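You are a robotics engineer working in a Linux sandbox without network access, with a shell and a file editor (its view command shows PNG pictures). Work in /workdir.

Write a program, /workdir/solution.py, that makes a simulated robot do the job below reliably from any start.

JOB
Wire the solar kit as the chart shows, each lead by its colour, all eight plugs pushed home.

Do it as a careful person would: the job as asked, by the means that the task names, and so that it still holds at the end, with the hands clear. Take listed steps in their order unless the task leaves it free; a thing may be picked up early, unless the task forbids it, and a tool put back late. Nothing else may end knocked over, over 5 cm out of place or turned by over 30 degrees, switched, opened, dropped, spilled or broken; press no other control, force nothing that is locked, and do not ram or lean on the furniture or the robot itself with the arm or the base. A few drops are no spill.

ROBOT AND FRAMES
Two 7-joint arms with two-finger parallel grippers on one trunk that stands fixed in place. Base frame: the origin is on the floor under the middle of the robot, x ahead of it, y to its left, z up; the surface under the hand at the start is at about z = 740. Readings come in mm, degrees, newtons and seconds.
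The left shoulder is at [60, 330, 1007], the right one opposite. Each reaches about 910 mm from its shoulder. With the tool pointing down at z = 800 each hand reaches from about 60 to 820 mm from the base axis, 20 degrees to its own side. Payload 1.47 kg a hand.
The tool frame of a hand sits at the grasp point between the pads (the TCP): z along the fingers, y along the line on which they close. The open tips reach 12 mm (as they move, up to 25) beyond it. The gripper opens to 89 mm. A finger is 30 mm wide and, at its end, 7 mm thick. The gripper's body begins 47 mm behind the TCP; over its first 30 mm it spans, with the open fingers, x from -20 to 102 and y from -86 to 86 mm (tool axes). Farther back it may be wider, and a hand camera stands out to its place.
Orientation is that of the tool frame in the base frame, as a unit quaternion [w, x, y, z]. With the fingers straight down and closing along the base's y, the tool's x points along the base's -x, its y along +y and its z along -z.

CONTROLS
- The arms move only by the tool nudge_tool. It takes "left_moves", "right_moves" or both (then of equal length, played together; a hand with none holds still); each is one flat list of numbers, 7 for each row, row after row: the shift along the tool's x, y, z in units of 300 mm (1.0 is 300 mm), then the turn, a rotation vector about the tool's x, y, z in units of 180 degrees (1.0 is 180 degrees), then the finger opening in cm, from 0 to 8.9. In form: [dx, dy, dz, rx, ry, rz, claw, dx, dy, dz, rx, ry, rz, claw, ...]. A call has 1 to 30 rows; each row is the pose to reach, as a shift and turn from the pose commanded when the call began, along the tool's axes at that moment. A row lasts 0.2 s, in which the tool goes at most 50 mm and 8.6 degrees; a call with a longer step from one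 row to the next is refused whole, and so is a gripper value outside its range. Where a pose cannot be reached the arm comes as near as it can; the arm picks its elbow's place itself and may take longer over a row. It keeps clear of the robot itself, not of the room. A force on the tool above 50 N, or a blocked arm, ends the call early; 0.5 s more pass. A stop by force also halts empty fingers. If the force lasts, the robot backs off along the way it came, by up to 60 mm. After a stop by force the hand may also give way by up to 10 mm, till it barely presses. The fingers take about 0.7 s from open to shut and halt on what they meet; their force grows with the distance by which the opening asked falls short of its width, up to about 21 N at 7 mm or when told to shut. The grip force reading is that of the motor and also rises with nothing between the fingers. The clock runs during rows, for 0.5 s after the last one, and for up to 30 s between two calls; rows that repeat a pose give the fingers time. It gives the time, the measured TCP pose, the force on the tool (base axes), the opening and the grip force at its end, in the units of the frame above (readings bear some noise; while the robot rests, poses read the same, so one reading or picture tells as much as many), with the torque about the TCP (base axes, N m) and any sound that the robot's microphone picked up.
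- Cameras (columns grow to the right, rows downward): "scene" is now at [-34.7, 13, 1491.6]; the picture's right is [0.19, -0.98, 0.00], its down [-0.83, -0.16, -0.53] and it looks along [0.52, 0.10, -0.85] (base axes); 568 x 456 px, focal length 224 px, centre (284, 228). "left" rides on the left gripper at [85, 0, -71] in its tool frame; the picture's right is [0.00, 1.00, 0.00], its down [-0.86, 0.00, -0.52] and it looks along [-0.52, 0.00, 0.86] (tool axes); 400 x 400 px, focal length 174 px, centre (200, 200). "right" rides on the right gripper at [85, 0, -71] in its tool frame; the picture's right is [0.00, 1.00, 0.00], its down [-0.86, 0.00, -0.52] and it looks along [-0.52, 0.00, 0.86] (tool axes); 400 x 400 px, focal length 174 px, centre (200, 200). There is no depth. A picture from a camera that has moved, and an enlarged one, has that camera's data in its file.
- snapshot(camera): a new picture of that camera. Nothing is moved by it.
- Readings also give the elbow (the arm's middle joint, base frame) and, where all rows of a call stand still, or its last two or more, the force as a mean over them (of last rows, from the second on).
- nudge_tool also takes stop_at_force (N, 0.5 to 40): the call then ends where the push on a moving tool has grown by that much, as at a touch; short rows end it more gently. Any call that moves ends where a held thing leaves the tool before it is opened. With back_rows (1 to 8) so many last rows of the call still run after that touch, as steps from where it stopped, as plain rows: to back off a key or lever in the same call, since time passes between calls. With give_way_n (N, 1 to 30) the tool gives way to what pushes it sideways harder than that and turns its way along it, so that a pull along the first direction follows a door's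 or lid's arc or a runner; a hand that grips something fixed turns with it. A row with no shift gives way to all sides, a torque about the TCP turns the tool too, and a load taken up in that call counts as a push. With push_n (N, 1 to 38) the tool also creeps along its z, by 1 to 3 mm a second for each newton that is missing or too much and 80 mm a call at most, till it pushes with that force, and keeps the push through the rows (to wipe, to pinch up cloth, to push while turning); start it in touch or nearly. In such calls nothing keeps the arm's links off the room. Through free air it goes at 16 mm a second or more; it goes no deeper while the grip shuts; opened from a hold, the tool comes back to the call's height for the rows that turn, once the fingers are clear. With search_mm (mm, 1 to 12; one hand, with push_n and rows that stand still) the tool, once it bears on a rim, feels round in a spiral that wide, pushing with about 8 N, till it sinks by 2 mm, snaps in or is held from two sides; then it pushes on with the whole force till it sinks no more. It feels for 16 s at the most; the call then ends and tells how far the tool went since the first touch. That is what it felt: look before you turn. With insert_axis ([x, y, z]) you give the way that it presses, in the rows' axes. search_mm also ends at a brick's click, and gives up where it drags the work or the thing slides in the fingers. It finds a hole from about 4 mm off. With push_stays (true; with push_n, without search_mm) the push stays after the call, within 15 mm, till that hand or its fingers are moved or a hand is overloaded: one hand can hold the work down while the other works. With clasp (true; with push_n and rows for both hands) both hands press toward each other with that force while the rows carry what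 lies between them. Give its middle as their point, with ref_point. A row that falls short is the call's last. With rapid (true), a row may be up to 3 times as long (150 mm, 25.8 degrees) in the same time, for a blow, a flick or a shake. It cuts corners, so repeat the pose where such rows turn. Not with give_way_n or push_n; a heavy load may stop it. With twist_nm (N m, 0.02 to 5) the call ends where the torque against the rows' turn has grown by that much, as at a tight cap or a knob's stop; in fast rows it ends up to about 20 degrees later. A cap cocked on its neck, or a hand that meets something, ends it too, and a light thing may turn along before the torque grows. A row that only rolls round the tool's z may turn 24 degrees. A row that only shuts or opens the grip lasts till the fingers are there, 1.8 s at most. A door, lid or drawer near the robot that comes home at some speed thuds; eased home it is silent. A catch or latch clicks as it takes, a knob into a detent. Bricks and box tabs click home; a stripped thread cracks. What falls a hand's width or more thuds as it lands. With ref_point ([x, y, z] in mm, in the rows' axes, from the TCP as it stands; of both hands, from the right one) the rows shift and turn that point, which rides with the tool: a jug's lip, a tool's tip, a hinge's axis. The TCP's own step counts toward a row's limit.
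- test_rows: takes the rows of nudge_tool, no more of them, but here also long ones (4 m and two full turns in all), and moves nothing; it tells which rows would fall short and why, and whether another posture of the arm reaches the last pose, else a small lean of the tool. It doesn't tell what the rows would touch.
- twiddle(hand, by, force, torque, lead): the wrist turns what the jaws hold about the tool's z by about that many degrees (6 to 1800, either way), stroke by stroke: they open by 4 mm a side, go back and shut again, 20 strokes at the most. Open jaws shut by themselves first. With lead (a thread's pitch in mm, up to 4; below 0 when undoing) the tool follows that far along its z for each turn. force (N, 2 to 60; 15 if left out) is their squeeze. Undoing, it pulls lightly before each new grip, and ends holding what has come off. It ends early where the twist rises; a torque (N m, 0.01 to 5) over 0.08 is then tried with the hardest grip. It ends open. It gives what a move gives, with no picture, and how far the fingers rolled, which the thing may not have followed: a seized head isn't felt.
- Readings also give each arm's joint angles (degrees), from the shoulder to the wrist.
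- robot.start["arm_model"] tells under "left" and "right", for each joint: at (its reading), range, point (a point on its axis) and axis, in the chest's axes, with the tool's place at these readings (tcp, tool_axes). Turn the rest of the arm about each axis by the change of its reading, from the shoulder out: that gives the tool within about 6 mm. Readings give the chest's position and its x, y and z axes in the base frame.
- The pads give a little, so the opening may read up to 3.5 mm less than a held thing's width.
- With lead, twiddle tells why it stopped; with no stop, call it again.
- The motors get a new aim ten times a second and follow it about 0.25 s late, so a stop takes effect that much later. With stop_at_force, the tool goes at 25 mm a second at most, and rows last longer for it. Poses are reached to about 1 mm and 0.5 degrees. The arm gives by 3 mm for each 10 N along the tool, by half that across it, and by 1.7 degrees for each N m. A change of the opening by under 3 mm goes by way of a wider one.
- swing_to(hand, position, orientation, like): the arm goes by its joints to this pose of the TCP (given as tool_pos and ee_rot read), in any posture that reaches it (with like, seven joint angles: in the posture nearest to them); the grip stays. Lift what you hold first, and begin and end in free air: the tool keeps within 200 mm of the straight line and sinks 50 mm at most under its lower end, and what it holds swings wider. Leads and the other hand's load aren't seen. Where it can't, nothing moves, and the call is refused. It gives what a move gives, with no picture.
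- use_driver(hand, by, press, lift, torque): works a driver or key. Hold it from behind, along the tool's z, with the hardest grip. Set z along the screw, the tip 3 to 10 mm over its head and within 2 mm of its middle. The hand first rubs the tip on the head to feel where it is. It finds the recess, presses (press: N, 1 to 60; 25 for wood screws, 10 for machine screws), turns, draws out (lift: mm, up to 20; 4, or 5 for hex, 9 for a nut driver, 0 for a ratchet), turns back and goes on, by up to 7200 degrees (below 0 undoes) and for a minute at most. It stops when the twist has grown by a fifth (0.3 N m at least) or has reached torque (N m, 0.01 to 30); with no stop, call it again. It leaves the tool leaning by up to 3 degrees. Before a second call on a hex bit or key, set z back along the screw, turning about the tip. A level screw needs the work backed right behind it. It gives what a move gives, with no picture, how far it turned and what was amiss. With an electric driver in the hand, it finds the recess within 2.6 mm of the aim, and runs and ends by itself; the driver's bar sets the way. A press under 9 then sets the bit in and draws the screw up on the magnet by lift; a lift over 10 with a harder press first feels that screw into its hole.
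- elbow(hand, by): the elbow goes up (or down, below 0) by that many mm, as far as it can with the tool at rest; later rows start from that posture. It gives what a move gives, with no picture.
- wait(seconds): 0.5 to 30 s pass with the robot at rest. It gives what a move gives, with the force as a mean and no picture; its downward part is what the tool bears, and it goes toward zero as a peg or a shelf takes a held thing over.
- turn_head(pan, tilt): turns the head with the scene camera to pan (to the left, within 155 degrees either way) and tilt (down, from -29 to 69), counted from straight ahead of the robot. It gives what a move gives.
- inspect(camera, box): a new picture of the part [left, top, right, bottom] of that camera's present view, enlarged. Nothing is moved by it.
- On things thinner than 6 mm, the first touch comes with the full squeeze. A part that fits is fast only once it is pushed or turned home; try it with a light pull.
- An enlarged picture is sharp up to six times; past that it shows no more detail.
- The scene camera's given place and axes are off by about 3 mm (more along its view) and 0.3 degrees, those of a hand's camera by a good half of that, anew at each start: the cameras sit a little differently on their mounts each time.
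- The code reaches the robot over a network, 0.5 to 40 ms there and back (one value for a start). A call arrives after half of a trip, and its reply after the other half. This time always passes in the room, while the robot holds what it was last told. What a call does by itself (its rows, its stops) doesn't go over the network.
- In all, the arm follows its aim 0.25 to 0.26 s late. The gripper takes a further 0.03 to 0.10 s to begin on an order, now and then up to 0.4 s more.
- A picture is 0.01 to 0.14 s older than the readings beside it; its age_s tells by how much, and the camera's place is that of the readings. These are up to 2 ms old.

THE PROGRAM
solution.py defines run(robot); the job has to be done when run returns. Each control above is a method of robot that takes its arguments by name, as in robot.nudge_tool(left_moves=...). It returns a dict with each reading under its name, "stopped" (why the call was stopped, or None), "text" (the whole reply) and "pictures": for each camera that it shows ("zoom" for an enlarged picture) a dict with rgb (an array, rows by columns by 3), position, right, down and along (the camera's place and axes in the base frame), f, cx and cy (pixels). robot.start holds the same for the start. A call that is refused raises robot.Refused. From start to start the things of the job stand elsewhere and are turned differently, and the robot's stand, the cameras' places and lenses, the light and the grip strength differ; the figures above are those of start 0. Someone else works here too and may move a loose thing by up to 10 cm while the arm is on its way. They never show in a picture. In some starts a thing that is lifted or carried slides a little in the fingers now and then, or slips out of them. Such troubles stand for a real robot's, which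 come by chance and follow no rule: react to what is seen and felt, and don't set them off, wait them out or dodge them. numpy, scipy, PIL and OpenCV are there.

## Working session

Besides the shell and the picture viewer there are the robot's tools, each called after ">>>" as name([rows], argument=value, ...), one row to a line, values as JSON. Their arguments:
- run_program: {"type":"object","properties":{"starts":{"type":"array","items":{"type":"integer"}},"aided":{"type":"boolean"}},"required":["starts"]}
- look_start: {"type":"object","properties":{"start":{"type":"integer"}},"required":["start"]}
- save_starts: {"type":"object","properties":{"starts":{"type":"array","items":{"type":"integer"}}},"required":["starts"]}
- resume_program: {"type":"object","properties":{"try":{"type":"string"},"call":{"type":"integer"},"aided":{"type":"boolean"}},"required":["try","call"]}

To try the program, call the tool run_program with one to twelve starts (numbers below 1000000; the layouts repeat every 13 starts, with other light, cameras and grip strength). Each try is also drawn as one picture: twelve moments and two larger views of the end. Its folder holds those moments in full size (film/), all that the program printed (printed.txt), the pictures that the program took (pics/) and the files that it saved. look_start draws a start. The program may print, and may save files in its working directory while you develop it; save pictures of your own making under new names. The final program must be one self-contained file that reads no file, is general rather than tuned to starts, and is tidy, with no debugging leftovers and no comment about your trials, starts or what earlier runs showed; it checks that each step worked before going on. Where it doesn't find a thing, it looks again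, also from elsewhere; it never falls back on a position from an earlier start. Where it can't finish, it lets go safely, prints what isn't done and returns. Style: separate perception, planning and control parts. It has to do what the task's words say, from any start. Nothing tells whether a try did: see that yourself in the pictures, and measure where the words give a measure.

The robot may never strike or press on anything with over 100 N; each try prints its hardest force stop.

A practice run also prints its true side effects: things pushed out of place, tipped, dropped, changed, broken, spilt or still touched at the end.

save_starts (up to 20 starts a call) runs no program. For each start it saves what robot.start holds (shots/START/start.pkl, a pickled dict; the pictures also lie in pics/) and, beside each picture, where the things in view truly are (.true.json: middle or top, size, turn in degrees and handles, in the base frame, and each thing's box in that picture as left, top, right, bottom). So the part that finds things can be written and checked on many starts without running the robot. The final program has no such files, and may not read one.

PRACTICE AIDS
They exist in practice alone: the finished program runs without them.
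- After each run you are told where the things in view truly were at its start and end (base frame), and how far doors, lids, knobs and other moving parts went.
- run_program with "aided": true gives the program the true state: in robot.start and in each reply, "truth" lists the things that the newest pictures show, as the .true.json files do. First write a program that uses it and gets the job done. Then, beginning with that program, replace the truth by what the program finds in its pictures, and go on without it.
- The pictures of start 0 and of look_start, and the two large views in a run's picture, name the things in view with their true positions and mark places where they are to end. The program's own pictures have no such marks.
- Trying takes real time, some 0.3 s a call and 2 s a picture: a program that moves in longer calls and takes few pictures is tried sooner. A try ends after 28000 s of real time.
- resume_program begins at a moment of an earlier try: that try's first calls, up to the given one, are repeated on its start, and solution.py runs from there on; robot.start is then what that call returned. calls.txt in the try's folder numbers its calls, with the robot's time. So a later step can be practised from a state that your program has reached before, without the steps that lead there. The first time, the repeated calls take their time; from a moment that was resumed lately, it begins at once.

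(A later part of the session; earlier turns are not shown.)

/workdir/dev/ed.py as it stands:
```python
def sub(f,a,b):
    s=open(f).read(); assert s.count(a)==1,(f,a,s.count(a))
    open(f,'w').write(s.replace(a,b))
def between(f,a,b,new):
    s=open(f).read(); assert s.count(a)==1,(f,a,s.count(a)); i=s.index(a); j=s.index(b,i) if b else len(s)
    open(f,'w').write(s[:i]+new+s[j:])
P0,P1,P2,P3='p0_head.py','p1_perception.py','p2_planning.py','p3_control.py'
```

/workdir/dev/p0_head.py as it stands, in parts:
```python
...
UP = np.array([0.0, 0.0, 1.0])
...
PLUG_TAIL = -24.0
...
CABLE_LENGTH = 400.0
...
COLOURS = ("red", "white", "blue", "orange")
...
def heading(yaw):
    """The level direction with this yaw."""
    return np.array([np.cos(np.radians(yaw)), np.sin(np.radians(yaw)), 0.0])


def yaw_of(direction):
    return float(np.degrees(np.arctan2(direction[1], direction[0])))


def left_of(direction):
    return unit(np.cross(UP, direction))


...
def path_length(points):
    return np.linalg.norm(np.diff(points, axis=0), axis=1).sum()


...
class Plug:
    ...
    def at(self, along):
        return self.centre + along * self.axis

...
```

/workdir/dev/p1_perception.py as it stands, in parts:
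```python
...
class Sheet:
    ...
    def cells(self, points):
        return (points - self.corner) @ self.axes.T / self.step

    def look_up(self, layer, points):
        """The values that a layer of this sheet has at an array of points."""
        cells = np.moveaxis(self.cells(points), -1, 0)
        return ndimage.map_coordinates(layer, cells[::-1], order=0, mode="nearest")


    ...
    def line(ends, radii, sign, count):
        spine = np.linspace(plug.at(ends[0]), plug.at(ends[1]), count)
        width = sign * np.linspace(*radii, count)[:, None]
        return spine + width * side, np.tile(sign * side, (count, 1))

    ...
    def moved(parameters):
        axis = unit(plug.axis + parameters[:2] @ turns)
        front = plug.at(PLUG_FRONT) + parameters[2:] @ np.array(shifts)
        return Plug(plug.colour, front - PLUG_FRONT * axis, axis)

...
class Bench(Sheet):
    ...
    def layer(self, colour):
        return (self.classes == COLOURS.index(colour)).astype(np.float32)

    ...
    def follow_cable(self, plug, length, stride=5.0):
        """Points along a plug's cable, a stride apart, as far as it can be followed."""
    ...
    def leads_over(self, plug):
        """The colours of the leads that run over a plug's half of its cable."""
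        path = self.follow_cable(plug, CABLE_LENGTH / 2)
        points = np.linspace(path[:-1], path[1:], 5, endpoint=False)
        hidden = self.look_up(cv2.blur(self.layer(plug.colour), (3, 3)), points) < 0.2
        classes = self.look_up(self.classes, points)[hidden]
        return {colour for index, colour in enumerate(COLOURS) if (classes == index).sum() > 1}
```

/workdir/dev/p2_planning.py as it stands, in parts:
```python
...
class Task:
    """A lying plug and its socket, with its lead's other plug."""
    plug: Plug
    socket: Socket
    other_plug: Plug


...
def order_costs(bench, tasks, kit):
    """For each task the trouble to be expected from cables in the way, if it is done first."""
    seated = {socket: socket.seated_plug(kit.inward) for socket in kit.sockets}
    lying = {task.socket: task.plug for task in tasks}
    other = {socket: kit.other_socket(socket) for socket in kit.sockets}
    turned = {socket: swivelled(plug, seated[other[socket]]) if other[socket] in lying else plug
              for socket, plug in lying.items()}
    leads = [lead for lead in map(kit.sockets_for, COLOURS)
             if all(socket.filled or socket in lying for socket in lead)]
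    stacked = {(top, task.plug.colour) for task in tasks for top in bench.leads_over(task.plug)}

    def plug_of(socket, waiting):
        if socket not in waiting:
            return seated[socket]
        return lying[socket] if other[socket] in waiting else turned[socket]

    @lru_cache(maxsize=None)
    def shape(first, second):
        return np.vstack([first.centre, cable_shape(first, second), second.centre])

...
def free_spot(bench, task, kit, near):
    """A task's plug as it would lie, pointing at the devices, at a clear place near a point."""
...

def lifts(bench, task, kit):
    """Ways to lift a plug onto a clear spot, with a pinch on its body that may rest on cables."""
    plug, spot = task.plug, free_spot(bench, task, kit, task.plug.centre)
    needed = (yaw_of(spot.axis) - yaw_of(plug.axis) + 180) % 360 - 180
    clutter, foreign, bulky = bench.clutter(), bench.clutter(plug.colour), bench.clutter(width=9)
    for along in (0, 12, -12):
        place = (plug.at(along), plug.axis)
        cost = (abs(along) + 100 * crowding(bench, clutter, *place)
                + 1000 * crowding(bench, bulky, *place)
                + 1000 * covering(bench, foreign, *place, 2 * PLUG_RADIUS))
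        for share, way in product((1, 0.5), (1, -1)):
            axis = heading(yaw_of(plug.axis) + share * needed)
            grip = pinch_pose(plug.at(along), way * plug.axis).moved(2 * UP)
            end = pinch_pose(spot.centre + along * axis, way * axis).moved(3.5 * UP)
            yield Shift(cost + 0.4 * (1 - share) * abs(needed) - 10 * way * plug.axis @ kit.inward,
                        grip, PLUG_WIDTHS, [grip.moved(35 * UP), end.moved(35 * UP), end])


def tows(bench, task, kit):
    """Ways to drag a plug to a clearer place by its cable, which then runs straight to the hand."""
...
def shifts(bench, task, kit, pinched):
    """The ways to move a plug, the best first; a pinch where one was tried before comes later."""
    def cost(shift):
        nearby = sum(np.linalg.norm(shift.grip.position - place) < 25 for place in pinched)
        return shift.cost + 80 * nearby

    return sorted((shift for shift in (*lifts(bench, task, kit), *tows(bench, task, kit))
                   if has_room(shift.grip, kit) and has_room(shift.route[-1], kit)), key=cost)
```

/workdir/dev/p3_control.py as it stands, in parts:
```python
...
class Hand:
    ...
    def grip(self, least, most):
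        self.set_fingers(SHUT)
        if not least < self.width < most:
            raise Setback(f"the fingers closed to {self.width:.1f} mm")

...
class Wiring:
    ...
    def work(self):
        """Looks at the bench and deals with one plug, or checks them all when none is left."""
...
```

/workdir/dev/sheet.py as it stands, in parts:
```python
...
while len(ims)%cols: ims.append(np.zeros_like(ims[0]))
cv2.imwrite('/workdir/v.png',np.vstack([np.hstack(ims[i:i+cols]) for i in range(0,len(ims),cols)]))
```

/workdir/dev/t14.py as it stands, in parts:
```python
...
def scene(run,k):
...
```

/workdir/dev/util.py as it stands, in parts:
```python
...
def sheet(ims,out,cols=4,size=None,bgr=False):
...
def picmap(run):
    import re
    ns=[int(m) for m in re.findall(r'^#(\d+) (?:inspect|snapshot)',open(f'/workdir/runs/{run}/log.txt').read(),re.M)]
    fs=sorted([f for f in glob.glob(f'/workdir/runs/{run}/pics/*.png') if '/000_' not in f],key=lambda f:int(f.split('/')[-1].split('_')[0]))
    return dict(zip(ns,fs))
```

```bash
cd /workdir/dev; sed -n 1,150p p0_head.py; sed -n 1,90p p1_perception.py; sed -n 413,700p p1_perception.py
```

```text
"""Wire the solar kit as its chart shows.

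The head camera finds the sockets and reads their labels and the chart, and each hand touches a
socket to align its camera. Then, until every socket shows a seated plug of the right colour, the
bench is surveyed and one plug is dealt with: a hand measures it with its own camera, picks it up
and pushes it in until it snaps. A plug that cannot be gripped properly where it lies is first
moved into the open. At the end every plug's depth is measured, and a short one is pushed again.

Lengths are in mm, angles in degrees, forces in N, and places in the robot's base frame.
"""
from collections import Counter
from contextlib import suppress
from dataclasses import dataclass, field, replace
from functools import lru_cache
from itertools import product

import cv2
import numpy as np
from scipy import ndimage
from scipy.optimize import least_squares, linear_sum_assignment
from scipy.spatial.transform import Rotation

UP = np.array([0.0, 0.0, 1.0])
BENCH_Z = 740.0

# The parts. Places along a plug count from its middle toward its pin.
PLUG_RADIUS = 6.0
PLUG_TIP = 24.0
PLUG_FRONT = 16.0
PLUG_REAR = -13.0
PLUG_TAIL = -24.0
SLEEVE_RADIUS = 2.8
PIN_LENGTH = PLUG_TIP - PLUG_FRONT
CABLE_LENGTH = 400.0
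SOCKET_RADIUS = 9.0
SOCKET_RECESS = 1.5

COLOURS = ("red", "white", "blue", "orange")
UNIT_LABELS = ("SOLAR", "1", "2", "3")
DEVICE_LABELS = ("PANEL", "A", "B", "C")


class Setback(Exception):
    """A step did not work out."""


def unit(vector):
    return vector / np.linalg.norm(vector, axis=-1, keepdims=True)


def heading(yaw):
    """The level direction with this yaw."""
    return np.array([np.cos(np.radians(yaw)), np.sin(np.radians(yaw)), 0.0])


def yaw_of(direction):
    return float(np.degrees(np.arctan2(direction[1], direction[0])))


def left_of(direction):
    return unit(np.cross(UP, direction))


def at_height(point, z):
    return np.array([point[0], point[1], z])


def path_length(points):
    return np.linalg.norm(np.diff(points, axis=0), axis=1).sum()


@dataclass(eq=False)
class Plug:
    colour: str
    centre: np.ndarray
    axis: np.ndarray

    def at(self, along):
        return self.centre + along * self.axis

    def is_near(self, other, reach):
        return self.colour == other.colour and np.linalg.norm(self.centre - other.centre) < reach

    @property
    def pitch(self):
        return np.degrees(np.arcsin(self.axis[2]))


@dataclass(eq=False)
class Socket:
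    """A socket at `position` for the head camera, and at `seen_by[side]` for a hand's camera."""
    label: str
    position: np.ndarray
    colour: str = ""
    seen_by: dict = field(default_factory=dict)
    filled: bool = False
    checked: bool = False

    def seated_plug(self, inward, side=None):
        """Its plug, pushed home, as that hand's camera or else the head camera would see it."""
        mouth = self.seen_by.get(side, self.position)
        return Plug(self.colour, mouth - PLUG_FRONT * inward, inward)


@dataclass
class Kit:
    """The row of devices: a point on the foot of its front, and the way plugs go in."""
    foot: np.ndarray
    inward: np.ndarray
    sockets: list = field(default_factory=list)

    @property
    def left(self):
        return left_of(self.inward)

    def distance(self, points):
        """How far points lie in front of the devices."""
        return (self.foot - points) @ self.inward

    def place(self, distance, left, height):
        return self.foot - distance * self.inward + left * self.left + height * UP

    def shift(self, vector):
        self.foot = self.foot + vector
        for socket in self.sockets:
            socket.position = socket.position + vector

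    def sockets_for(self, colour):
        return [socket for socket in self.sockets if socket.colour == colour]

    def other_socket(self, socket):
        """The socket for the other end of this one's lead."""
        return next(other for other in self.sockets_for(socket.colour) if other is not socket)

    def own_side(self, socket):
        """The direction along the kit in which a socket lies from its lead's other socket."""
        span = socket.position - self.other_socket(socket).position
        return np.sign(span @ self.left) * self.left


# ======================================================================================
# Perception
# ======================================================================================

# Colours of the leads and of what is none, as multiples of the bench mat's colour.
LEAD_TINTS = (("red", (2.3, 0.47, 0.5)), ("white", (2.95, 1.65, 1.9)), ("blue", (0.75, 0.72, 1.4)),
              ("orange", (2.95, 1.05, 0.57)), ("orange", (3.4, 1.05, 0.27)))
OTHER_TINTS = ((0.8, 0.47, 0.6), (0.4, 0.25, 0.3), (0.2, 0.14, 0.16), (2.3, 1.15, 0.14))
MAT, OTHER = len(COLOURS), len(COLOURS) + 1
WARM = ("red", "orange")

# Colours of the chart's bars, as multiples of its paper's colour.
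BAR_TINTS = {"red": (0.8, 0.2, 0.2), "white": (1.0, 1.0, 1.0),
             "blue": (0.2, 0.4, 0.8), "orange": (1.05, 0.6, 0.2)}

GLYPHS = {"1": ("..#..", "###..", "..#..", "..#..", "..#..", "..#..", "#####"),
          "2": (".###.", "#...#", "...##", "..##.", ".##..", "##...", "#####"),
          "3": (".###.", "#...#", "....#", "..##.", "....#", "#...#", ".###."),
          "A": ("..#..", "..#..", ".#.#.", ".#.#.", ".###.", "#...#", "#...#"),
          "B": ("####.", "#...#", "#...#", "####.", "#...#", "#...#", "####."),
          "C": (".###.", "#...#", "#....", "#....", "#....", "#...#", ".###.")}


def interpolate(image, pixels):
    """The image's values at an array (rows, columns, 2) of pixel places; 0 outside."""
    pixels = np.asarray(pixels, np.float32)
    return cv2.remap(image, pixels[..., 0], pixels[..., 1], cv2.INTER_LINEAR)


class View:
    """A picture with its camera."""

    def __init__(self, picture):
        self.rgb = np.asarray(picture["rgb"], np.float32)
        self.eye = np.asarray(picture["position"], float)
        self.axes = np.array([picture["right"], picture["down"], picture["along"]], float)
        self.focal = float(picture["f"])
        self.middle = np.array([picture["cx"], picture["cy"]], float) - 0.5
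        self.size = np.array(self.rgb.shape[1::-1])

    def project(self, points):
        local = (points - self.eye) @ self.axes.T
        return self.middle + self.focal * local[..., :2] / np.maximum(local[..., 2:], 1.0)

    def rays(self, pixels):
        slope = (np.asarray(pixels, float) - self.middle) / self.focal
        return unit(slope @ self.axes[:2] + self.axes[2])

    def hit(self, pixels, point, normal):
        """Where the rays of these pixels meet a plane."""
        rays = self.rays(pixels)
        return self.eye + rays * ((point - self.eye) @ normal / (rays @ normal))[..., None]

    def margin(self, points):
        """How many pixels inside the picture's border points lie."""
        pixels = self.project(points)
        return np.minimum(pixels, self.size - 1 - pixels).min(axis=-1)

    def pixels_per_mm(self, point):
        return self.focal / ((point - self.eye) @ self.axes[2])


class Sheet:
    """A rectangle in space, drawn straight-on from one or more views."""

    def __init__(self, views, corner, across, down, size, step):
        self.corner, self.step = corner, step
        self.axes = np.array([across, down])
        columns, rows = np.meshgrid(np.arange(size[0] / step), np.arange(size[1] / step))
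        self.points = self.world(np.dstack([columns, rows]))
        self.rgb = np.zeros(self.points.shape, np.float32)
        best = np.zeros(columns.shape)
        for view in views:
            margin = view.margin(self.points)
            better = margin > best
            self.rgb[better] = interpolate(view.rgb, view.project(self.points))[better]
            best = np.maximum(best, margin)

    def world(self, cells):
        return self.corner + self.step * np.asarray(cells, float) @ self.axes

    def cells(self, points):
        return (points - self.corner) @ self.axes.T / self.step

    def look_up(self, layer, points):
        """The values that a layer of this sheet has at an array of points."""
        cells = np.moveaxis(self.cells(points), -1, 0)
        return ndimage.map_coordinates(layer, cells[::-1], order=0, mode="nearest")


def measure_plugged_plug(seated, view):
    """A plug in its socket, taken as level, and how far it is from home; None if it isn't seen."""
    mouth = disc_centre(view, seated.at(PLUG_FRONT), seated.axis, degrees=180)
    if mouth is None:
        return None
    guess = Plug(seated.colour, mouth - (PLUG_FRONT + 1) * seated.axis, seated.axis)
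    plug, (rim, flanks, _) = fit_plug(guess, [view], [5 * seated.axis, left_of(seated.axis)],
                                      yaw=4, pitch=6)
    front, axis = plug.at(PLUG_FRONT), heading(yaw_of(plug.axis))
    gap = (mouth - front) @ seated.axis + SOCKET_RECESS
    if rim < 0.45 or flanks < 0.45 or gap < -SOCKET_RECESS:
        return None
    return Plug(plug.colour, front - PLUG_FRONT * axis, axis), gap


# ---- The bench -----------------------------------------------------------------------

def mat_colour(rgb):
    red, green, blue = np.moveaxis(rgb, -1, 0)
    mat = rgb[(green > 1.3 * red) & (green > 1.03 * blue) & (green < 1.7 * blue) & (green > 35)]
    if len(mat) < 100:
        raise Setback("the bench isn't in the picture")
    return np.median(mat, axis=0)


def classify(rgb, mat):
    """Each pixel's class, given the mat's colour: an index into COLOURS, MAT or OTHER."""
    def features(tints):
        red, green, blue = np.moveaxis(np.log(np.asarray(tints, np.float32) + 0.05), -1, 0)
        return np.stack([red - green, blue - green, 0.25 * (red + green + blue)], axis=-1)

    samples = [(MAT, np.full(3, light)) for light in (0.4, 0.6, 0.8, 1.0, 1.3)]
    samples += [(OTHER, tint) for tint in OTHER_TINTS]
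    for colour, tint in LEAD_TINTS:
        index, tint = COLOURS.index(colour), np.array(tint)
        samples += [(index, light * tint) for light in (0.6, 0.8, 1.0, 1.25)]
        samples.append((index, 0.7 * tint + 0.2))
    classes, tints = zip(*samples)
    known = features(tints)
    nearness = features(rgb / mat) @ known.T - 0.5 * (known ** 2).sum(axis=1)
    return np.array(classes, np.uint8)[nearness.argmax(axis=-1)]


def zone(ahead, left, step=2.0):
    """A grid of (ahead, left) offsets that fills a rectangle."""
    spans = [np.linspace(low, high, int((high - low) / step) + 1) for low, high in (ahead, left)]
    return np.dstack(np.meshgrid(*spans)).reshape(-1, 2)


def classes_on(view, plug, offsets):
    """The classes that a view shows at (ahead, left) offsets from a plug's middle."""
    points = plug.centre + offsets @ (plug.axis, left_of(plug.axis))
    return classify(interpolate(view.rgb, view.project(points)), mat_colour(view.rgb))


def shows_plug(views, plug):
    """Whether a seated plug's colour is seen all along it, up to where it hides the dark socket."""
    view = max(views, key=lambda view: view.margin(plug.centre))
    offsets = [zone((along, along + 6), (-3, 3), 1.5) for along in (-10, 0, PLUG_FRONT - 6)]
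    is_own = classes_on(view, plug, np.array(offsets)) == COLOURS.index(plug.colour)
    return bool(is_own.mean(axis=1).min() > 0.3)


def is_crossed(view, plug):
    """Whether a close view shows another lead across a plug; red and orange can look alike."""
    classes = classes_on(view, plug, zone((PLUG_REAR, PLUG_FRONT + 3), (-3.5, 3.5), 0.25)[None])
    alike = WARM if plug.colour in WARM else (plug.colour,)
    foreign = [index for index, colour in enumerate(COLOURS) if colour not in alike]
    return np.isin(classes, foreign).mean() > 0.03


class Bench(Sheet):
    """A patch of the bench seen from above, with the class of each square millimetre."""

    def __init__(self, views, middle, inward, size):
        left = left_of(inward)
        corner = at_height(middle, BENCH_Z + PLUG_RADIUS - 1) + np.dot(size, (left, inward)) / 2
        super().__init__(views, corner, -left, -inward, size, 1.0)
        mat = mat_colour(self.rgb)
        self.classes = classify(self.rgb, mat)
        # Where red or orange blurs into the green mat, the mix is a dull grey.
        warm = sum(self.layer(colour) for colour in WARM) > 0
        grey = (self.classes == OTHER) | (self.layer("white") > 0)
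        grey &= self.rgb[..., 1] < 1.2 * mat[1]
        self.classes[grey] = np.where(ndimage.binary_dilation(warm, iterations=3), MAT, OTHER)[grey]

    def layer(self, colour):
        return (self.classes == COLOURS.index(colour)).astype(np.float32)

    def clutter(self, but=None, width=3):
        """The layer of all that is at least so wide and isn't mat or a lead of the colour `but`."""
        free = self.classes == MAT
        if but:
            free |= self.classes == COLOURS.index(but)
        shape = cv2.getStructuringElement(cv2.MORPH_ELLIPSE, (width, width))
        return cv2.morphologyEx((~free).astype(np.float32), cv2.MORPH_OPEN, shape)

    def cover(self, layer, centres, yaws, offsets):
        """The mean of a layer over a zone laid at each centre with each yaw."""
        ahead = np.array([heading(yaw) for yaw in yaws])
        turned = offsets[:, :1, None] * ahead + offsets[:, 1:, None] * left_of(ahead)
        return self.look_up(layer, centres[:, None, None] + turned).mean(axis=1)

    def plugs(self, colour):
        """The plugs of a colour that lie on the bench, the clearest first."""
        own = self.layer(colour)
        thick = cv2.blur(own, (9, 9)) > 0.45
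        thick[1::2], thick[:, 1::2] = False, False
        centres = self.points[thick]
        if not len(centres):
            return []
        # Other leads may hide a part of the plug.
        likely = np.maximum(own, 0.6 * (self.classes < MAT))
        yaws = np.arange(-180, 180, 7.5)
        beside = zone((-14, 20), (9, 12), 3)
        body = self.cover(likely, centres, yaws, zone((-14, 16), (-4.5, 4.5), 3))
        scores = (body - self.cover(own, centres, yaws, np.vstack([beside, beside * (1, -1)]))
                  + 0.3 * self.cover(likely, centres, yaws, zone((-30, -18), (-1, 1)))
                  - 0.3 * self.cover(own, centres, yaws, zone((21, 31), (-2, 2))))
        scores[body < 0.65] = 0
        plugs = []
        while scores.max() > 0.7 and len(plugs) < 4:
            index, turn = np.unravel_index(scores.argmax(), scores.shape)
            centre, axis = at_height(centres[index], BENCH_Z + PLUG_RADIUS), heading(yaws[turn])
            plugs.append(Plug(colour, centre, axis))
            along, aside = np.array([axis, left_of(axis)]) @ (centres - centre).T
            scores[(-45 < along) & (along < 26) & (np.abs(aside) < 10)] = 0
        return plugs

    def follow_cable(self, plug, length, stride=5.0):
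        """Points along a plug's cable, a stride apart, as far as it can be followed."""
        own = cv2.GaussianBlur(self.layer(plug.colour), (0, 0), 1.0)
        turns = np.arange(-36, 37, 4.0)
        path, yaw, unseen = [plug.at(PLUG_TAIL)], yaw_of(-plug.axis), 0
        while len(path) * stride <= length and unseen < 4:
            seen = self.cover(own, path[-1][None], yaw + turns, zone((3, 13), (0, 0)))[0]
            best = (seen - 0.003 * np.abs(turns)).argmax()
            unseen = 0 if seen[best] > 0.25 else unseen + 1
            yaw += 0 if unseen else turns[best]
            path.append(path[-1] + stride * heading(yaw))
        return np.array(path[:len(path) - unseen])

    def leads_over(self, plug):
        """The colours of the leads that run over a plug's half of its cable."""
        path = self.follow_cable(plug, CABLE_LENGTH / 2)
        points = np.linspace(path[:-1], path[1:], 5, endpoint=False)
        hidden = self.look_up(cv2.blur(self.layer(plug.colour), (3, 3)), points) < 0.2
        classes = self.look_up(self.classes, points)[hidden]
        return {colour for index, colour in enumerate(COLOURS) if (classes == index).sum() > 1}
```

```bash
cd /workdir/dev; python - <<'EOF'
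import glob,re,cv2,numpy as np
from util import *
runs={}
for r in sorted(glob.glob('/workdir/runs/021_*')+glob.glob('/workdir/runs/026_start137838')):
    runs[int(r.split('start')[1])%13]=r.split('/')[-1]
ims=[]
for k in sorted(runs):
    L=open('/workdir/runs/%s/log.txt'%runs[k]).read().split('\n')
    i=next(i for i,l in enumerate(L) if 'filled' in l); n=int(L[i-2].split()[0][1:])
    im=cv2.imread(picmap(runs[k])[n]); im=cv2.resize(im,(480,int(480*im.shape[0]/im.shape[1])),interpolation=cv2.INTER_AREA)
    c=np.zeros((420,480,3),np.uint8); c[:min(420,im.shape[0])]=im[:420]; cv2.putText(c,str(k),(5,25),0,.9,(0,255,255),2); ims.append(c)
while len(ims)%4: ims.append(0*ims[0])
cv2.imwrite('/workdir/v.png',np.vstack([np.hstack(ims[i:i+4]) for i in range(0,len(ims),4)]))
EOF
```

```text
(no output)
```

View /workdir/v.png

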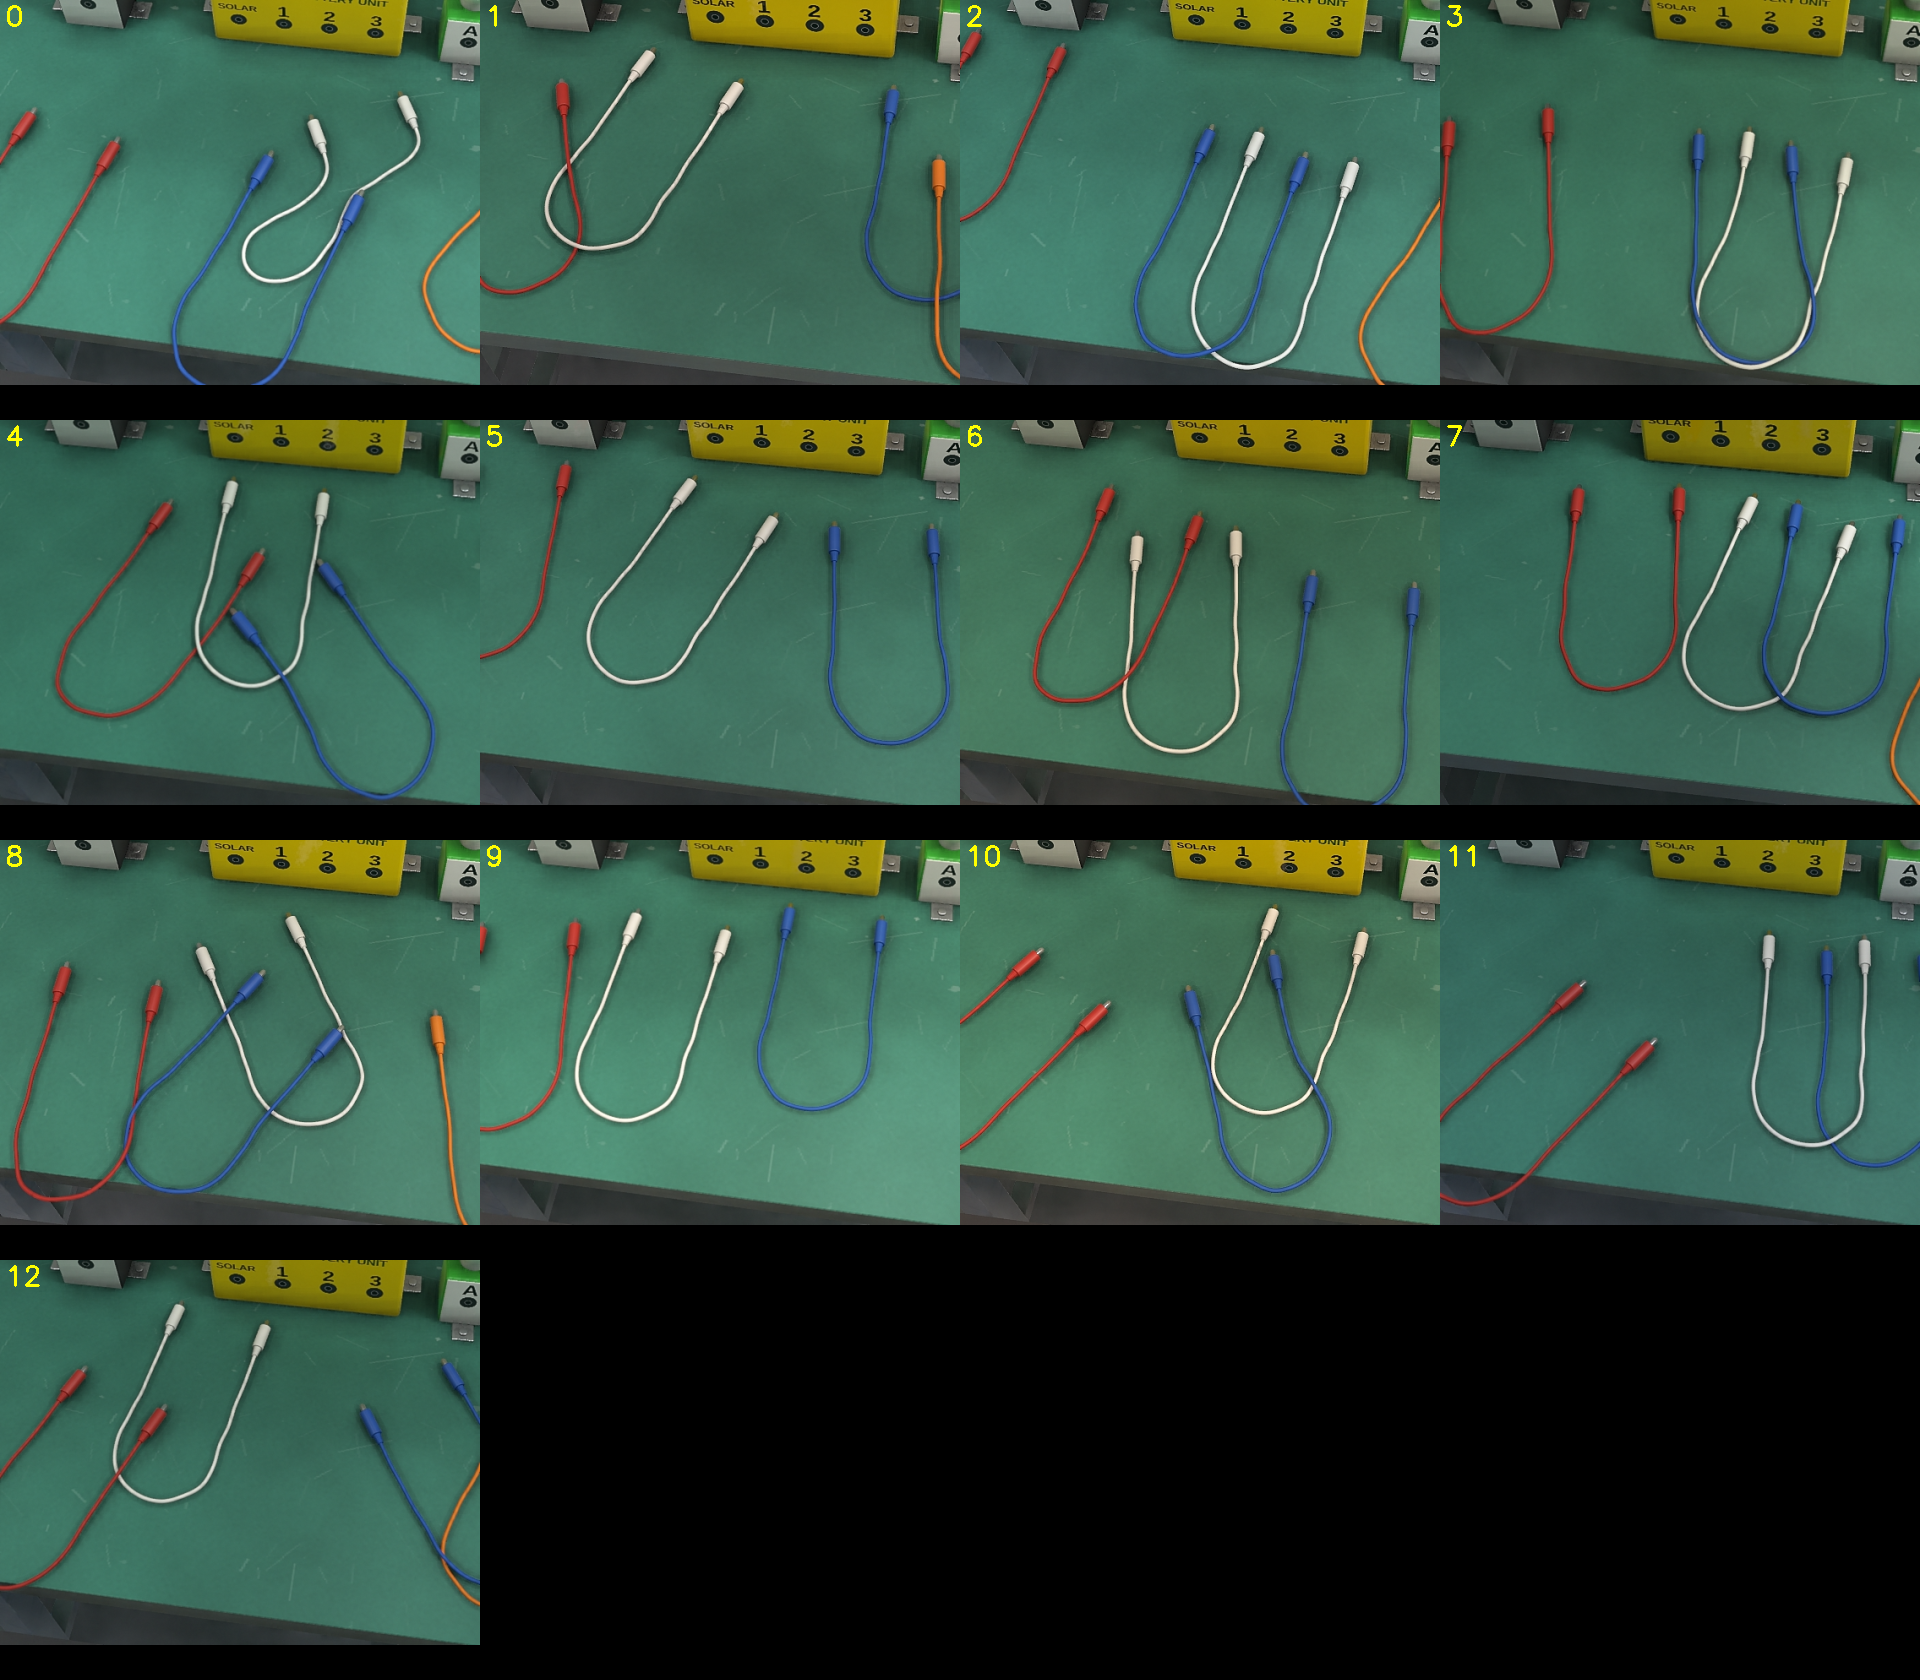

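```bash
cd /workdir/dev; cat t14.py; cat util.py; cat mod.py; cat ed.py
```

```text
# offline: pinch plans on recorded surveys.  usage: t14.py RUN n n RUN n ...
from mod import *
import sys,re,time
def scene(run,k):
    m=picmap(run); ns=sorted(m)
    L=open(f'../runs/{run}/log.txt').read()
    first=int(re.search(r'>> work.*\n#(\d+)',L)[1])
    heads=[n for n in ns if n<first and f'#{n} inspect scene' in L][-3:]
    a,b,chart=[V(m[n]) for n in heads]
    kit=find_kit(a); kit.sockets=find_sockets([a,b],kit); w=read_chart(chart,kit)
    for s in kit.sockets: s.colour=w[s.label]
    views=[V(m[k+j]) for j in range(3)]
    B=Bench(views,kit.place(175,20,0),kit.inward,(1000,350))
    for s in kit.sockets: s.filled=shows_plug(views,s.seated_plug(kit.inward))
    return kit,B,open_tasks([p for c in COLOURS for p in B.plugs(c)],kit)
if __name__=='__main__':
  ims=[]
  for a in sys.argv[1:]:
    if '_' in a: run=a;continue
    kit,B,T=scene(run,int(a))
    im=B.rgb.astype(np.uint8).copy(); c=lambda p:tuple(int(v) for v in B.cells(p))
    for t in T:
        if has_room(grasp_pose(t.plug),kit) and lies_free(B,t.plug): cv2.circle(im,c(t.plug.centre),14,(0,255,0),1);continue
        t0=time.time();S=shifts(B,t,kit,[])
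        for p in B.follow_cable(t.plug,240): cv2.circle(im,c(p),1,(0,0,0),-1)
        for s,col in zip([next((s for s in S if s.widths is w),None) for w in (PLUG_WIDTHS,CABLE_WIDTHS)],((255,255,0),(255,0,255))):
            if s is None: continue
            for sg in (1,-1): cv2.line(im,c(s.grip.to_base(np.array([15,sg*14,0]))),c(s.grip.to_base(np.array([-15,sg*14,0]))),col,3)
            cv2.arrowedLine(im,c(s.grip.position),c(s.route[-1].position),col,1,tipLength=0.1)
            cv2.putText(im,'%.0f'%s.cost,c(s.route[-1].position),0,0.5,col,1)
    im=im[:,220:820].copy(); cv2.putText(im,run[-6:]+' #'+a,(4,340),0,0.6,(255,255,0),2); ims.append(im)
  sheet(ims,'../v.png',3)
import json,cv2,numpy as np,glob
def load(p):
    p=p.replace('.png','').replace('.json','')
    d=json.load(open(p+'.json'))
    d={k:(np.array(v,float) if isinstance(v,list) else v) for k,v in d.items()}
    d['rgb']=cv2.imread(p+'.png')[:,:,::-1].copy()
    return d
def ray(c,u,v):
    d=c['along']+(u-c['cx'])/c['f']*c['right']+(v-c['cy'])/c['f']*c['down']
    return d/np.linalg.norm(d)
def onz(c,u,v,z):
    d=ray(c,u,v); return c['position']+d*(z-c['position'][2])/d[2]
def onx(c,u,v,x):
    d=ray(c,u,v); return c['position']+d*(x-c['position'][0])/d[0]
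def proj(c,p):
    q=np.asarray(p,float)-c['position']; z=q@c['along']
    return np.stack([c['cx']+c['f']*(q@c['right'])/z,c['cy']+c['f']*(q@c['down'])/z],-1)
def tri(obs):
    A=np.zeros((3,3));b=np.zeros(3)
    for c,u,v in obs:
        d=ray(c,u,v);M=np.eye(3)-np.outer(d,d);A+=M;b+=M@c['position']
    p=np.linalg.solve(A,b)
    return p,[np.linalg.norm(np.cross(p-c['position'],ray(c,u,v))) for c,u,v in obs]
def sheet(ims,out,cols=4,size=None,bgr=False):
    ims=[cv2.imread(i) if isinstance(i,str) else (i if bgr else i[:,:,::-1]) for i in ims]
    if size: ims=[cv2.resize(i,(int(i.shape[1]*size/i.shape[0]),size),interpolation=cv2.INTER_AREA) for i in ims]
    H=max(i.shape[0] for i in ims);W=max(i.shape[1] for i in ims)
    rows=-(-len(ims)//cols)
    g=np.zeros((rows*H,cols*W,3),np.uint8)
    for k,i in enumerate(ims):
        r,c=divmod(k,cols); g[r*H:r*H+i.shape[0],c*W:c*W+i.shape[1]]=i
    cv2.imwrite(out,g)
def picmap(run):
    import re
    ns=[int(m) for m in re.findall(r'^#(\d+) (?:inspect|snapshot)',open(f'/workdir/runs/{run}/log.txt').read(),re.M)]
    fs=sorted([f for f in glob.glob(f'/workdir/runs/{run}/pics/*.png') if '/000_' not in f],key=lambda f:int(f.split('/')[-1].split('_')[0]))
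    return dict(zip(ns,fs))
import glob as _g,os as _o
_d=_o.path.dirname(_o.path.abspath(__file__))
for _f in sorted(_g.glob(_d+'/p[0-9]_*.py')): exec(compile(open(_f).read(),_f,'exec'))
from util import load,sheet,glob,json,picmap
np.set_printoptions(precision=1,suppress=True,linewidth=200)
def V(p): return View(load(p))
PAL=np.array([(255,0,0),(255,255,255),(0,80,255),(255,160,0),(0,70,40),(60,60,60)],np.uint8)
def sub(f,a,b):
    s=open(f).read(); assert s.count(a)==1,(f,a,s.count(a))
    open(f,'w').write(s.replace(a,b))
def between(f,a,b,new):
    s=open(f).read(); assert s.count(a)==1,(f,a,s.count(a)); i=s.index(a); j=s.index(b,i) if b else len(s)
    open(f,'w').write(s[:i]+new+s[j:])
P0,P1,P2,P3='p0_head.py','p1_perception.py','p2_planning.py','p3_control.py'
```

```bash
cd /workdir/dev; cat > t28.py <<'EOF'
# offline: which leads run over which, at the first survey (or all surveys with 'all')
from t14 import *
import os
def surveys(run):
    L=open(f'../runs/{run}/log.txt').read()
    return [int(n) for n in re.findall(r'>> work.*\n#(\d+)',L)]
if __name__=='__main__':
  runs=sorted((r.split('/')[-1] for p in sys.argv[1:] for r in glob.glob(f'../runs/{p}*')),key=lambda r:int(r.split('start')[1])%13)
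  for run in runs:
    kit,B,T=scene(run,surveys(run)[0])
    out=[]
    for t in T:
        path=B.follow_cable(t.plug,CABLE_LENGTH/2)
        points=np.linspace(path[:-1],path[1:],5,endpoint=False)
        hidden=B.look_up(cv2.blur(B.layer(t.plug.colour),(3,3)),points)<0.2
        cl=B.look_up(B.classes,points)[hidden]
        o={c[0]:int((cl==i).sum()) for i,c in enumerate(COLOURS) if (cl==i).sum()>0}
        out.append('%s%s%s:%s'%(t.plug.colour[0],t.socket.label[0],'' if len(path)>40 else '(%d)'%len(path),','.join('%s%d'%x for x in o.items())))
    print(int(run.split('start')[1])%13,run[4:].ljust(12),' '.join(out))
EOF
python t28.py 021 026
```

```text
0 start551915  rP: rS: w1: wB: b2: bC: o3: oA:
0 start69810   rP: rS: w1: wB: b2: bC: o3: oA:
1 start257167  rP: rS:w2 w1:r2 wB: b2: bC:o3 o3: oA:
2 start672882  rP: rS: w1:b2 wB: b2: bC: o3: oA:
2 start790272  rP: rS: w1:b3 wB: b2: bC: o3: oA:
2 start856832  rP: rS: w1:b2 wB: b2: bC: o3: oA:
3 start82397   rP: rS: w1:b11 wB:b5 b2: bC(34): o3: oA:
4 start123556  rP: rS:w4 w1: wB:b2 b2: bC: o3: oA:
5 start160516  rP: rS: w1: wB: b2: bC: o3: oA:
6 start623239  rP: rS: w1:r5 wB: b2: bC: o3: oA:
7 start98963   rP: rS: w1: wB:b3 b2: bC: o3: oA:
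8 start864768  rP: rS:b6 w1:b4 wB: b2:r6 bC: o3: oA:
8 start789069  rP: rS:b6 w1:b5 wB: b2:r5 bC: o3: oA:
8 start317312  rP: rS:b6 w1:b3 wB: b2:r6 bC: o3: oA:
8 start236192  rP: rS:b6 w1:b3 wB: b2:r6 bC: o3: oA:
8 start636228  rP: rS:b5 w1:b5 wB: b2:r6 bC: o3: oA:
8 start576623  rP: rS:b6 w1:b3 wB: b2:r7 bC: o3: oA:
8 start455307  rP: rS:b5 w1:b5 wB: b2:r6 bC: o3: oA:
8 start11097   rP: rS:b6 w1:b3 wB: b2:r6 bC: o3: oA:
9 start365959  rP: rS: w1: wB: b2: bC: o3: oA:
10 start64022   rP: rS: w1: wB:b2 b2: bC: o3: oA:
11 start146586  rP: rS: w1: wB: b2:w2 bC: o3: oA:
12 start569295  rP: rS: w1:r3 wB: b2: bC:r1,o4 o3:b4 oA:
12 start137838  rP: rS: w1:r3 wB: b2: bC:r2,o3 o3:b3 oA:
```

```bash
cd /workdir/dev; cat > e7.py <<'EOF'
from ed import *
between(P1,'    def leads_over(self, plug):',None,'''    def underpasses(self, plug):
        """Where a plug's half of its cable runs under other leads, by the colours of these."""
        path = self.follow_cable(plug, CABLE_LENGTH / 2)
        points = np.linspace(path[:-1], path[1:], 5, endpoint=False).reshape(-1, 3)
        hidden = points[self.look_up(cv2.blur(self.layer(plug.colour), (3, 3)), points) < 0.3]
        classes = self.look_up(self.classes, hidden)
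        return {colour: np.median(hidden[classes == index], axis=0)
                for index, colour in enumerate(COLOURS)
                if colour != plug.colour and (classes == index).sum() > 1}
''')
sub(P2,'for top in bench.leads_over(task.plug)}','for top in bench.underpasses(task.plug)}')
sub(P2,'''    """A lying plug and its socket, with its lead's other plug."""
    plug: Plug
    socket: Socket
    other_plug: Plug
''','''    """A lying plug and its socket, with its lead's other plug, and where it must be laid first."""
    plug: Plug
    socket: Socket
    other_plug: Plug
    detour: Plug = None
''')
sub(P2,'''def lifts(bench, task, kit):
    """Ways to lift a plug onto a clear spot, with a pinch on its body that may rest on cables."""
    plug, spot = task.plug, free_spot(bench, task, kit, task.plug.centre)
    needed''','''def unhookings(bench, tasks):
    """Tasks with a detour that frees two leads lying hooked into each other, the shortest first.

    Such a plug's cable runs over the other lead and then under it; the plug is lifted back across.
    """
    under = {task: bench.underpasses(task.plug) for task in tasks}
    options = []
    for task, partner, other in permutations(tasks, 3):
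        plug, anchors = task.plug, {**under[partner], **under[task]}
        if (partner.plug is not task.other_plug or other.plug.colour not in anchors
                or plug.colour not in under[other]):
            continue
        anchor, path = anchors[other.plug.colour], bench.follow_cable(plug, 0.6 * CABLE_LENGTH)
        above, below = (np.linalg.norm(path - point, axis=1).argmin()
                        for point in (under[other][plug.colour], anchor))
        if above < below < len(path) - 1:
            length, strand = path_length(path[:below + 1]), other.plug.centre - anchor
            across = np.sign((anchor - plug.centre) @ left_of(strand)) * left_of(strand)
            axis = heading(yaw_of(strand + 50 * across))
            spot = Plug(plug.colour, anchor + (0.9 * length - PLUG_TAIL) * axis, axis)
            options.append((length, replace(task, detour=spot)))
    return [task for _, task in sorted(options, key=lambda option: option[0])]


def lifts(bench, plug, spot, kit):
    """Ways to lift a plug onto a spot, with a pinch on its body that may rest on other cables."""
    needed''')
sub(P2,'''    for along in (0, 12, -12):
        place = (plug.at(along), plug.axis)
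''','''    # A cable across the plug would be crushed, and with the plug's own that can't be ruled out.
    bulky = np.maximum(bulky, clutter * bench.layer(plug.colour))
    for along in (0, 12, -12):
        place = (plug.at(along), plug.axis)
''')
sub(P2,'[grip.moved(35 * UP), end.moved(35 * UP), end])','[grip.moved(45 * UP), end.moved(45 * UP), end])')
sub(P2,'''    return sorted((shift for shift in (*lifts(bench, task, kit), *tows(bench, task, kit))
''','''    spot = task.detour or free_spot(bench, task, kit, task.plug.centre)
    ways = [*lifts(bench, task.plug, spot, kit), *([] if task.detour else tows(bench, task, kit))]
    return sorted((shift for shift in ways
''')
sub(P0,'from itertools import product','from itertools import permutations, product')
EOF
python e7.py; cat > t29.py <<'EOF'
from t28 import *
ims=[]
runs=sorted((r.split('/')[-1] for p in sys.argv[1:] for r in glob.glob(f'../runs/{p}*')),key=lambda r:int(r.split('start')[1])%13)
seen=set()
for run in runs:
  k=int(run.split('start')[1])%13; out=[]
  for n in surveys(run):
    try: kit,B,T=scene(run,n)
    except KeyError: continue
    H=unhookings(B,T)
    if H:
        out.append('#%d '%n+' '.join('%s%s->%s'%(t.plug.colour[0],t.socket.label[0],t.detour.centre[:2].round()) for t in H))
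        key=(k,len(T),H[0].socket.label)
        if (k,H[0].socket.label) not in seen:
            seen.add((k,H[0].socket.label))
            im=B.rgb.astype(np.uint8).copy(); c=lambda p:tuple(int(v) for v in B.cells(p))
            for t in H[:1]:
                cv2.arrowedLine(im,c(t.plug.centre),c(t.detour.centre),(255,255,0),1,tipLength=0.1); cv2.line(im,c(t.detour.at(-24)),c(t.detour.at(24)),(255,0,255),3)
            im=im[:,120:880].copy(); cv2.putText(im,'%d %s #%d'%(k,run[-6:],n),(4,340),0,0.6,(255,255,0),2); ims.append(im)
    if len(T)<5: break
  print(k,run[4:],' | '.join(out))
sheet(ims,'../v.png',2)
EOF
python t29.py 021 026
```

```text
0 start551915 
0 start69810 
1 start257167 #36 rS->[537. 243.] | #75 rS->[537. 244.] | #113 rS->[537. 244.] | #154 rS->[537. 244.] | #165 rS->[537. 244.] | #180 rS->[537. 244.] | #218 rS->[537. 244.]
2 start672882 
2 start790272 
2 start856832 
3 start82397 
4 start123556 
5 start160516 
6 start623239 
7 start98963 
8 start864768 #39 b2->[390. 278.] | #76 b2->[390. 278.] | #115 b2->[390. 278.]
8 start789069 #40 b2->[396. 276.] | #78 b2->[396. 276.] | #117 b2->[396. 275.]
8 start317312 #41 b2->[398. 276.] | #81 b2->[398. 277.] | #120 b2->[398. 277.]
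8 start236192 #40 b2->[397. 269.] | #78 b2->[401. 270.] | #116 b2->[401. 270.]
8 start636228 #39 b2->[406. 274.] | #78 b2->[406. 274.] | #116 b2->[406. 274.]
8 start576623 #42 b2->[399. 280.] | #82 b2->[399. 280.] | #120 b2->[398. 279.]
8 start455307 #52 b2->[397. 274.] | #92 b2->[396. 274.] | #128 b2->[396. 274.]
8 start11097 #37 b2->[401. 273.] | #76 b2->[401. 273.] | #113 b2->[401. 274.]
9 start365959 
10 start64022 
11 start146586 
12 start569295 #40 o3->[430. -38.] | #82 o3->[431. -44.]
12 start137838 #40 o3->[430. -39.] | #76 o3->[429. -39.] | #113 o3->[429. -39.] | #152 o3->[430. -44.]
```

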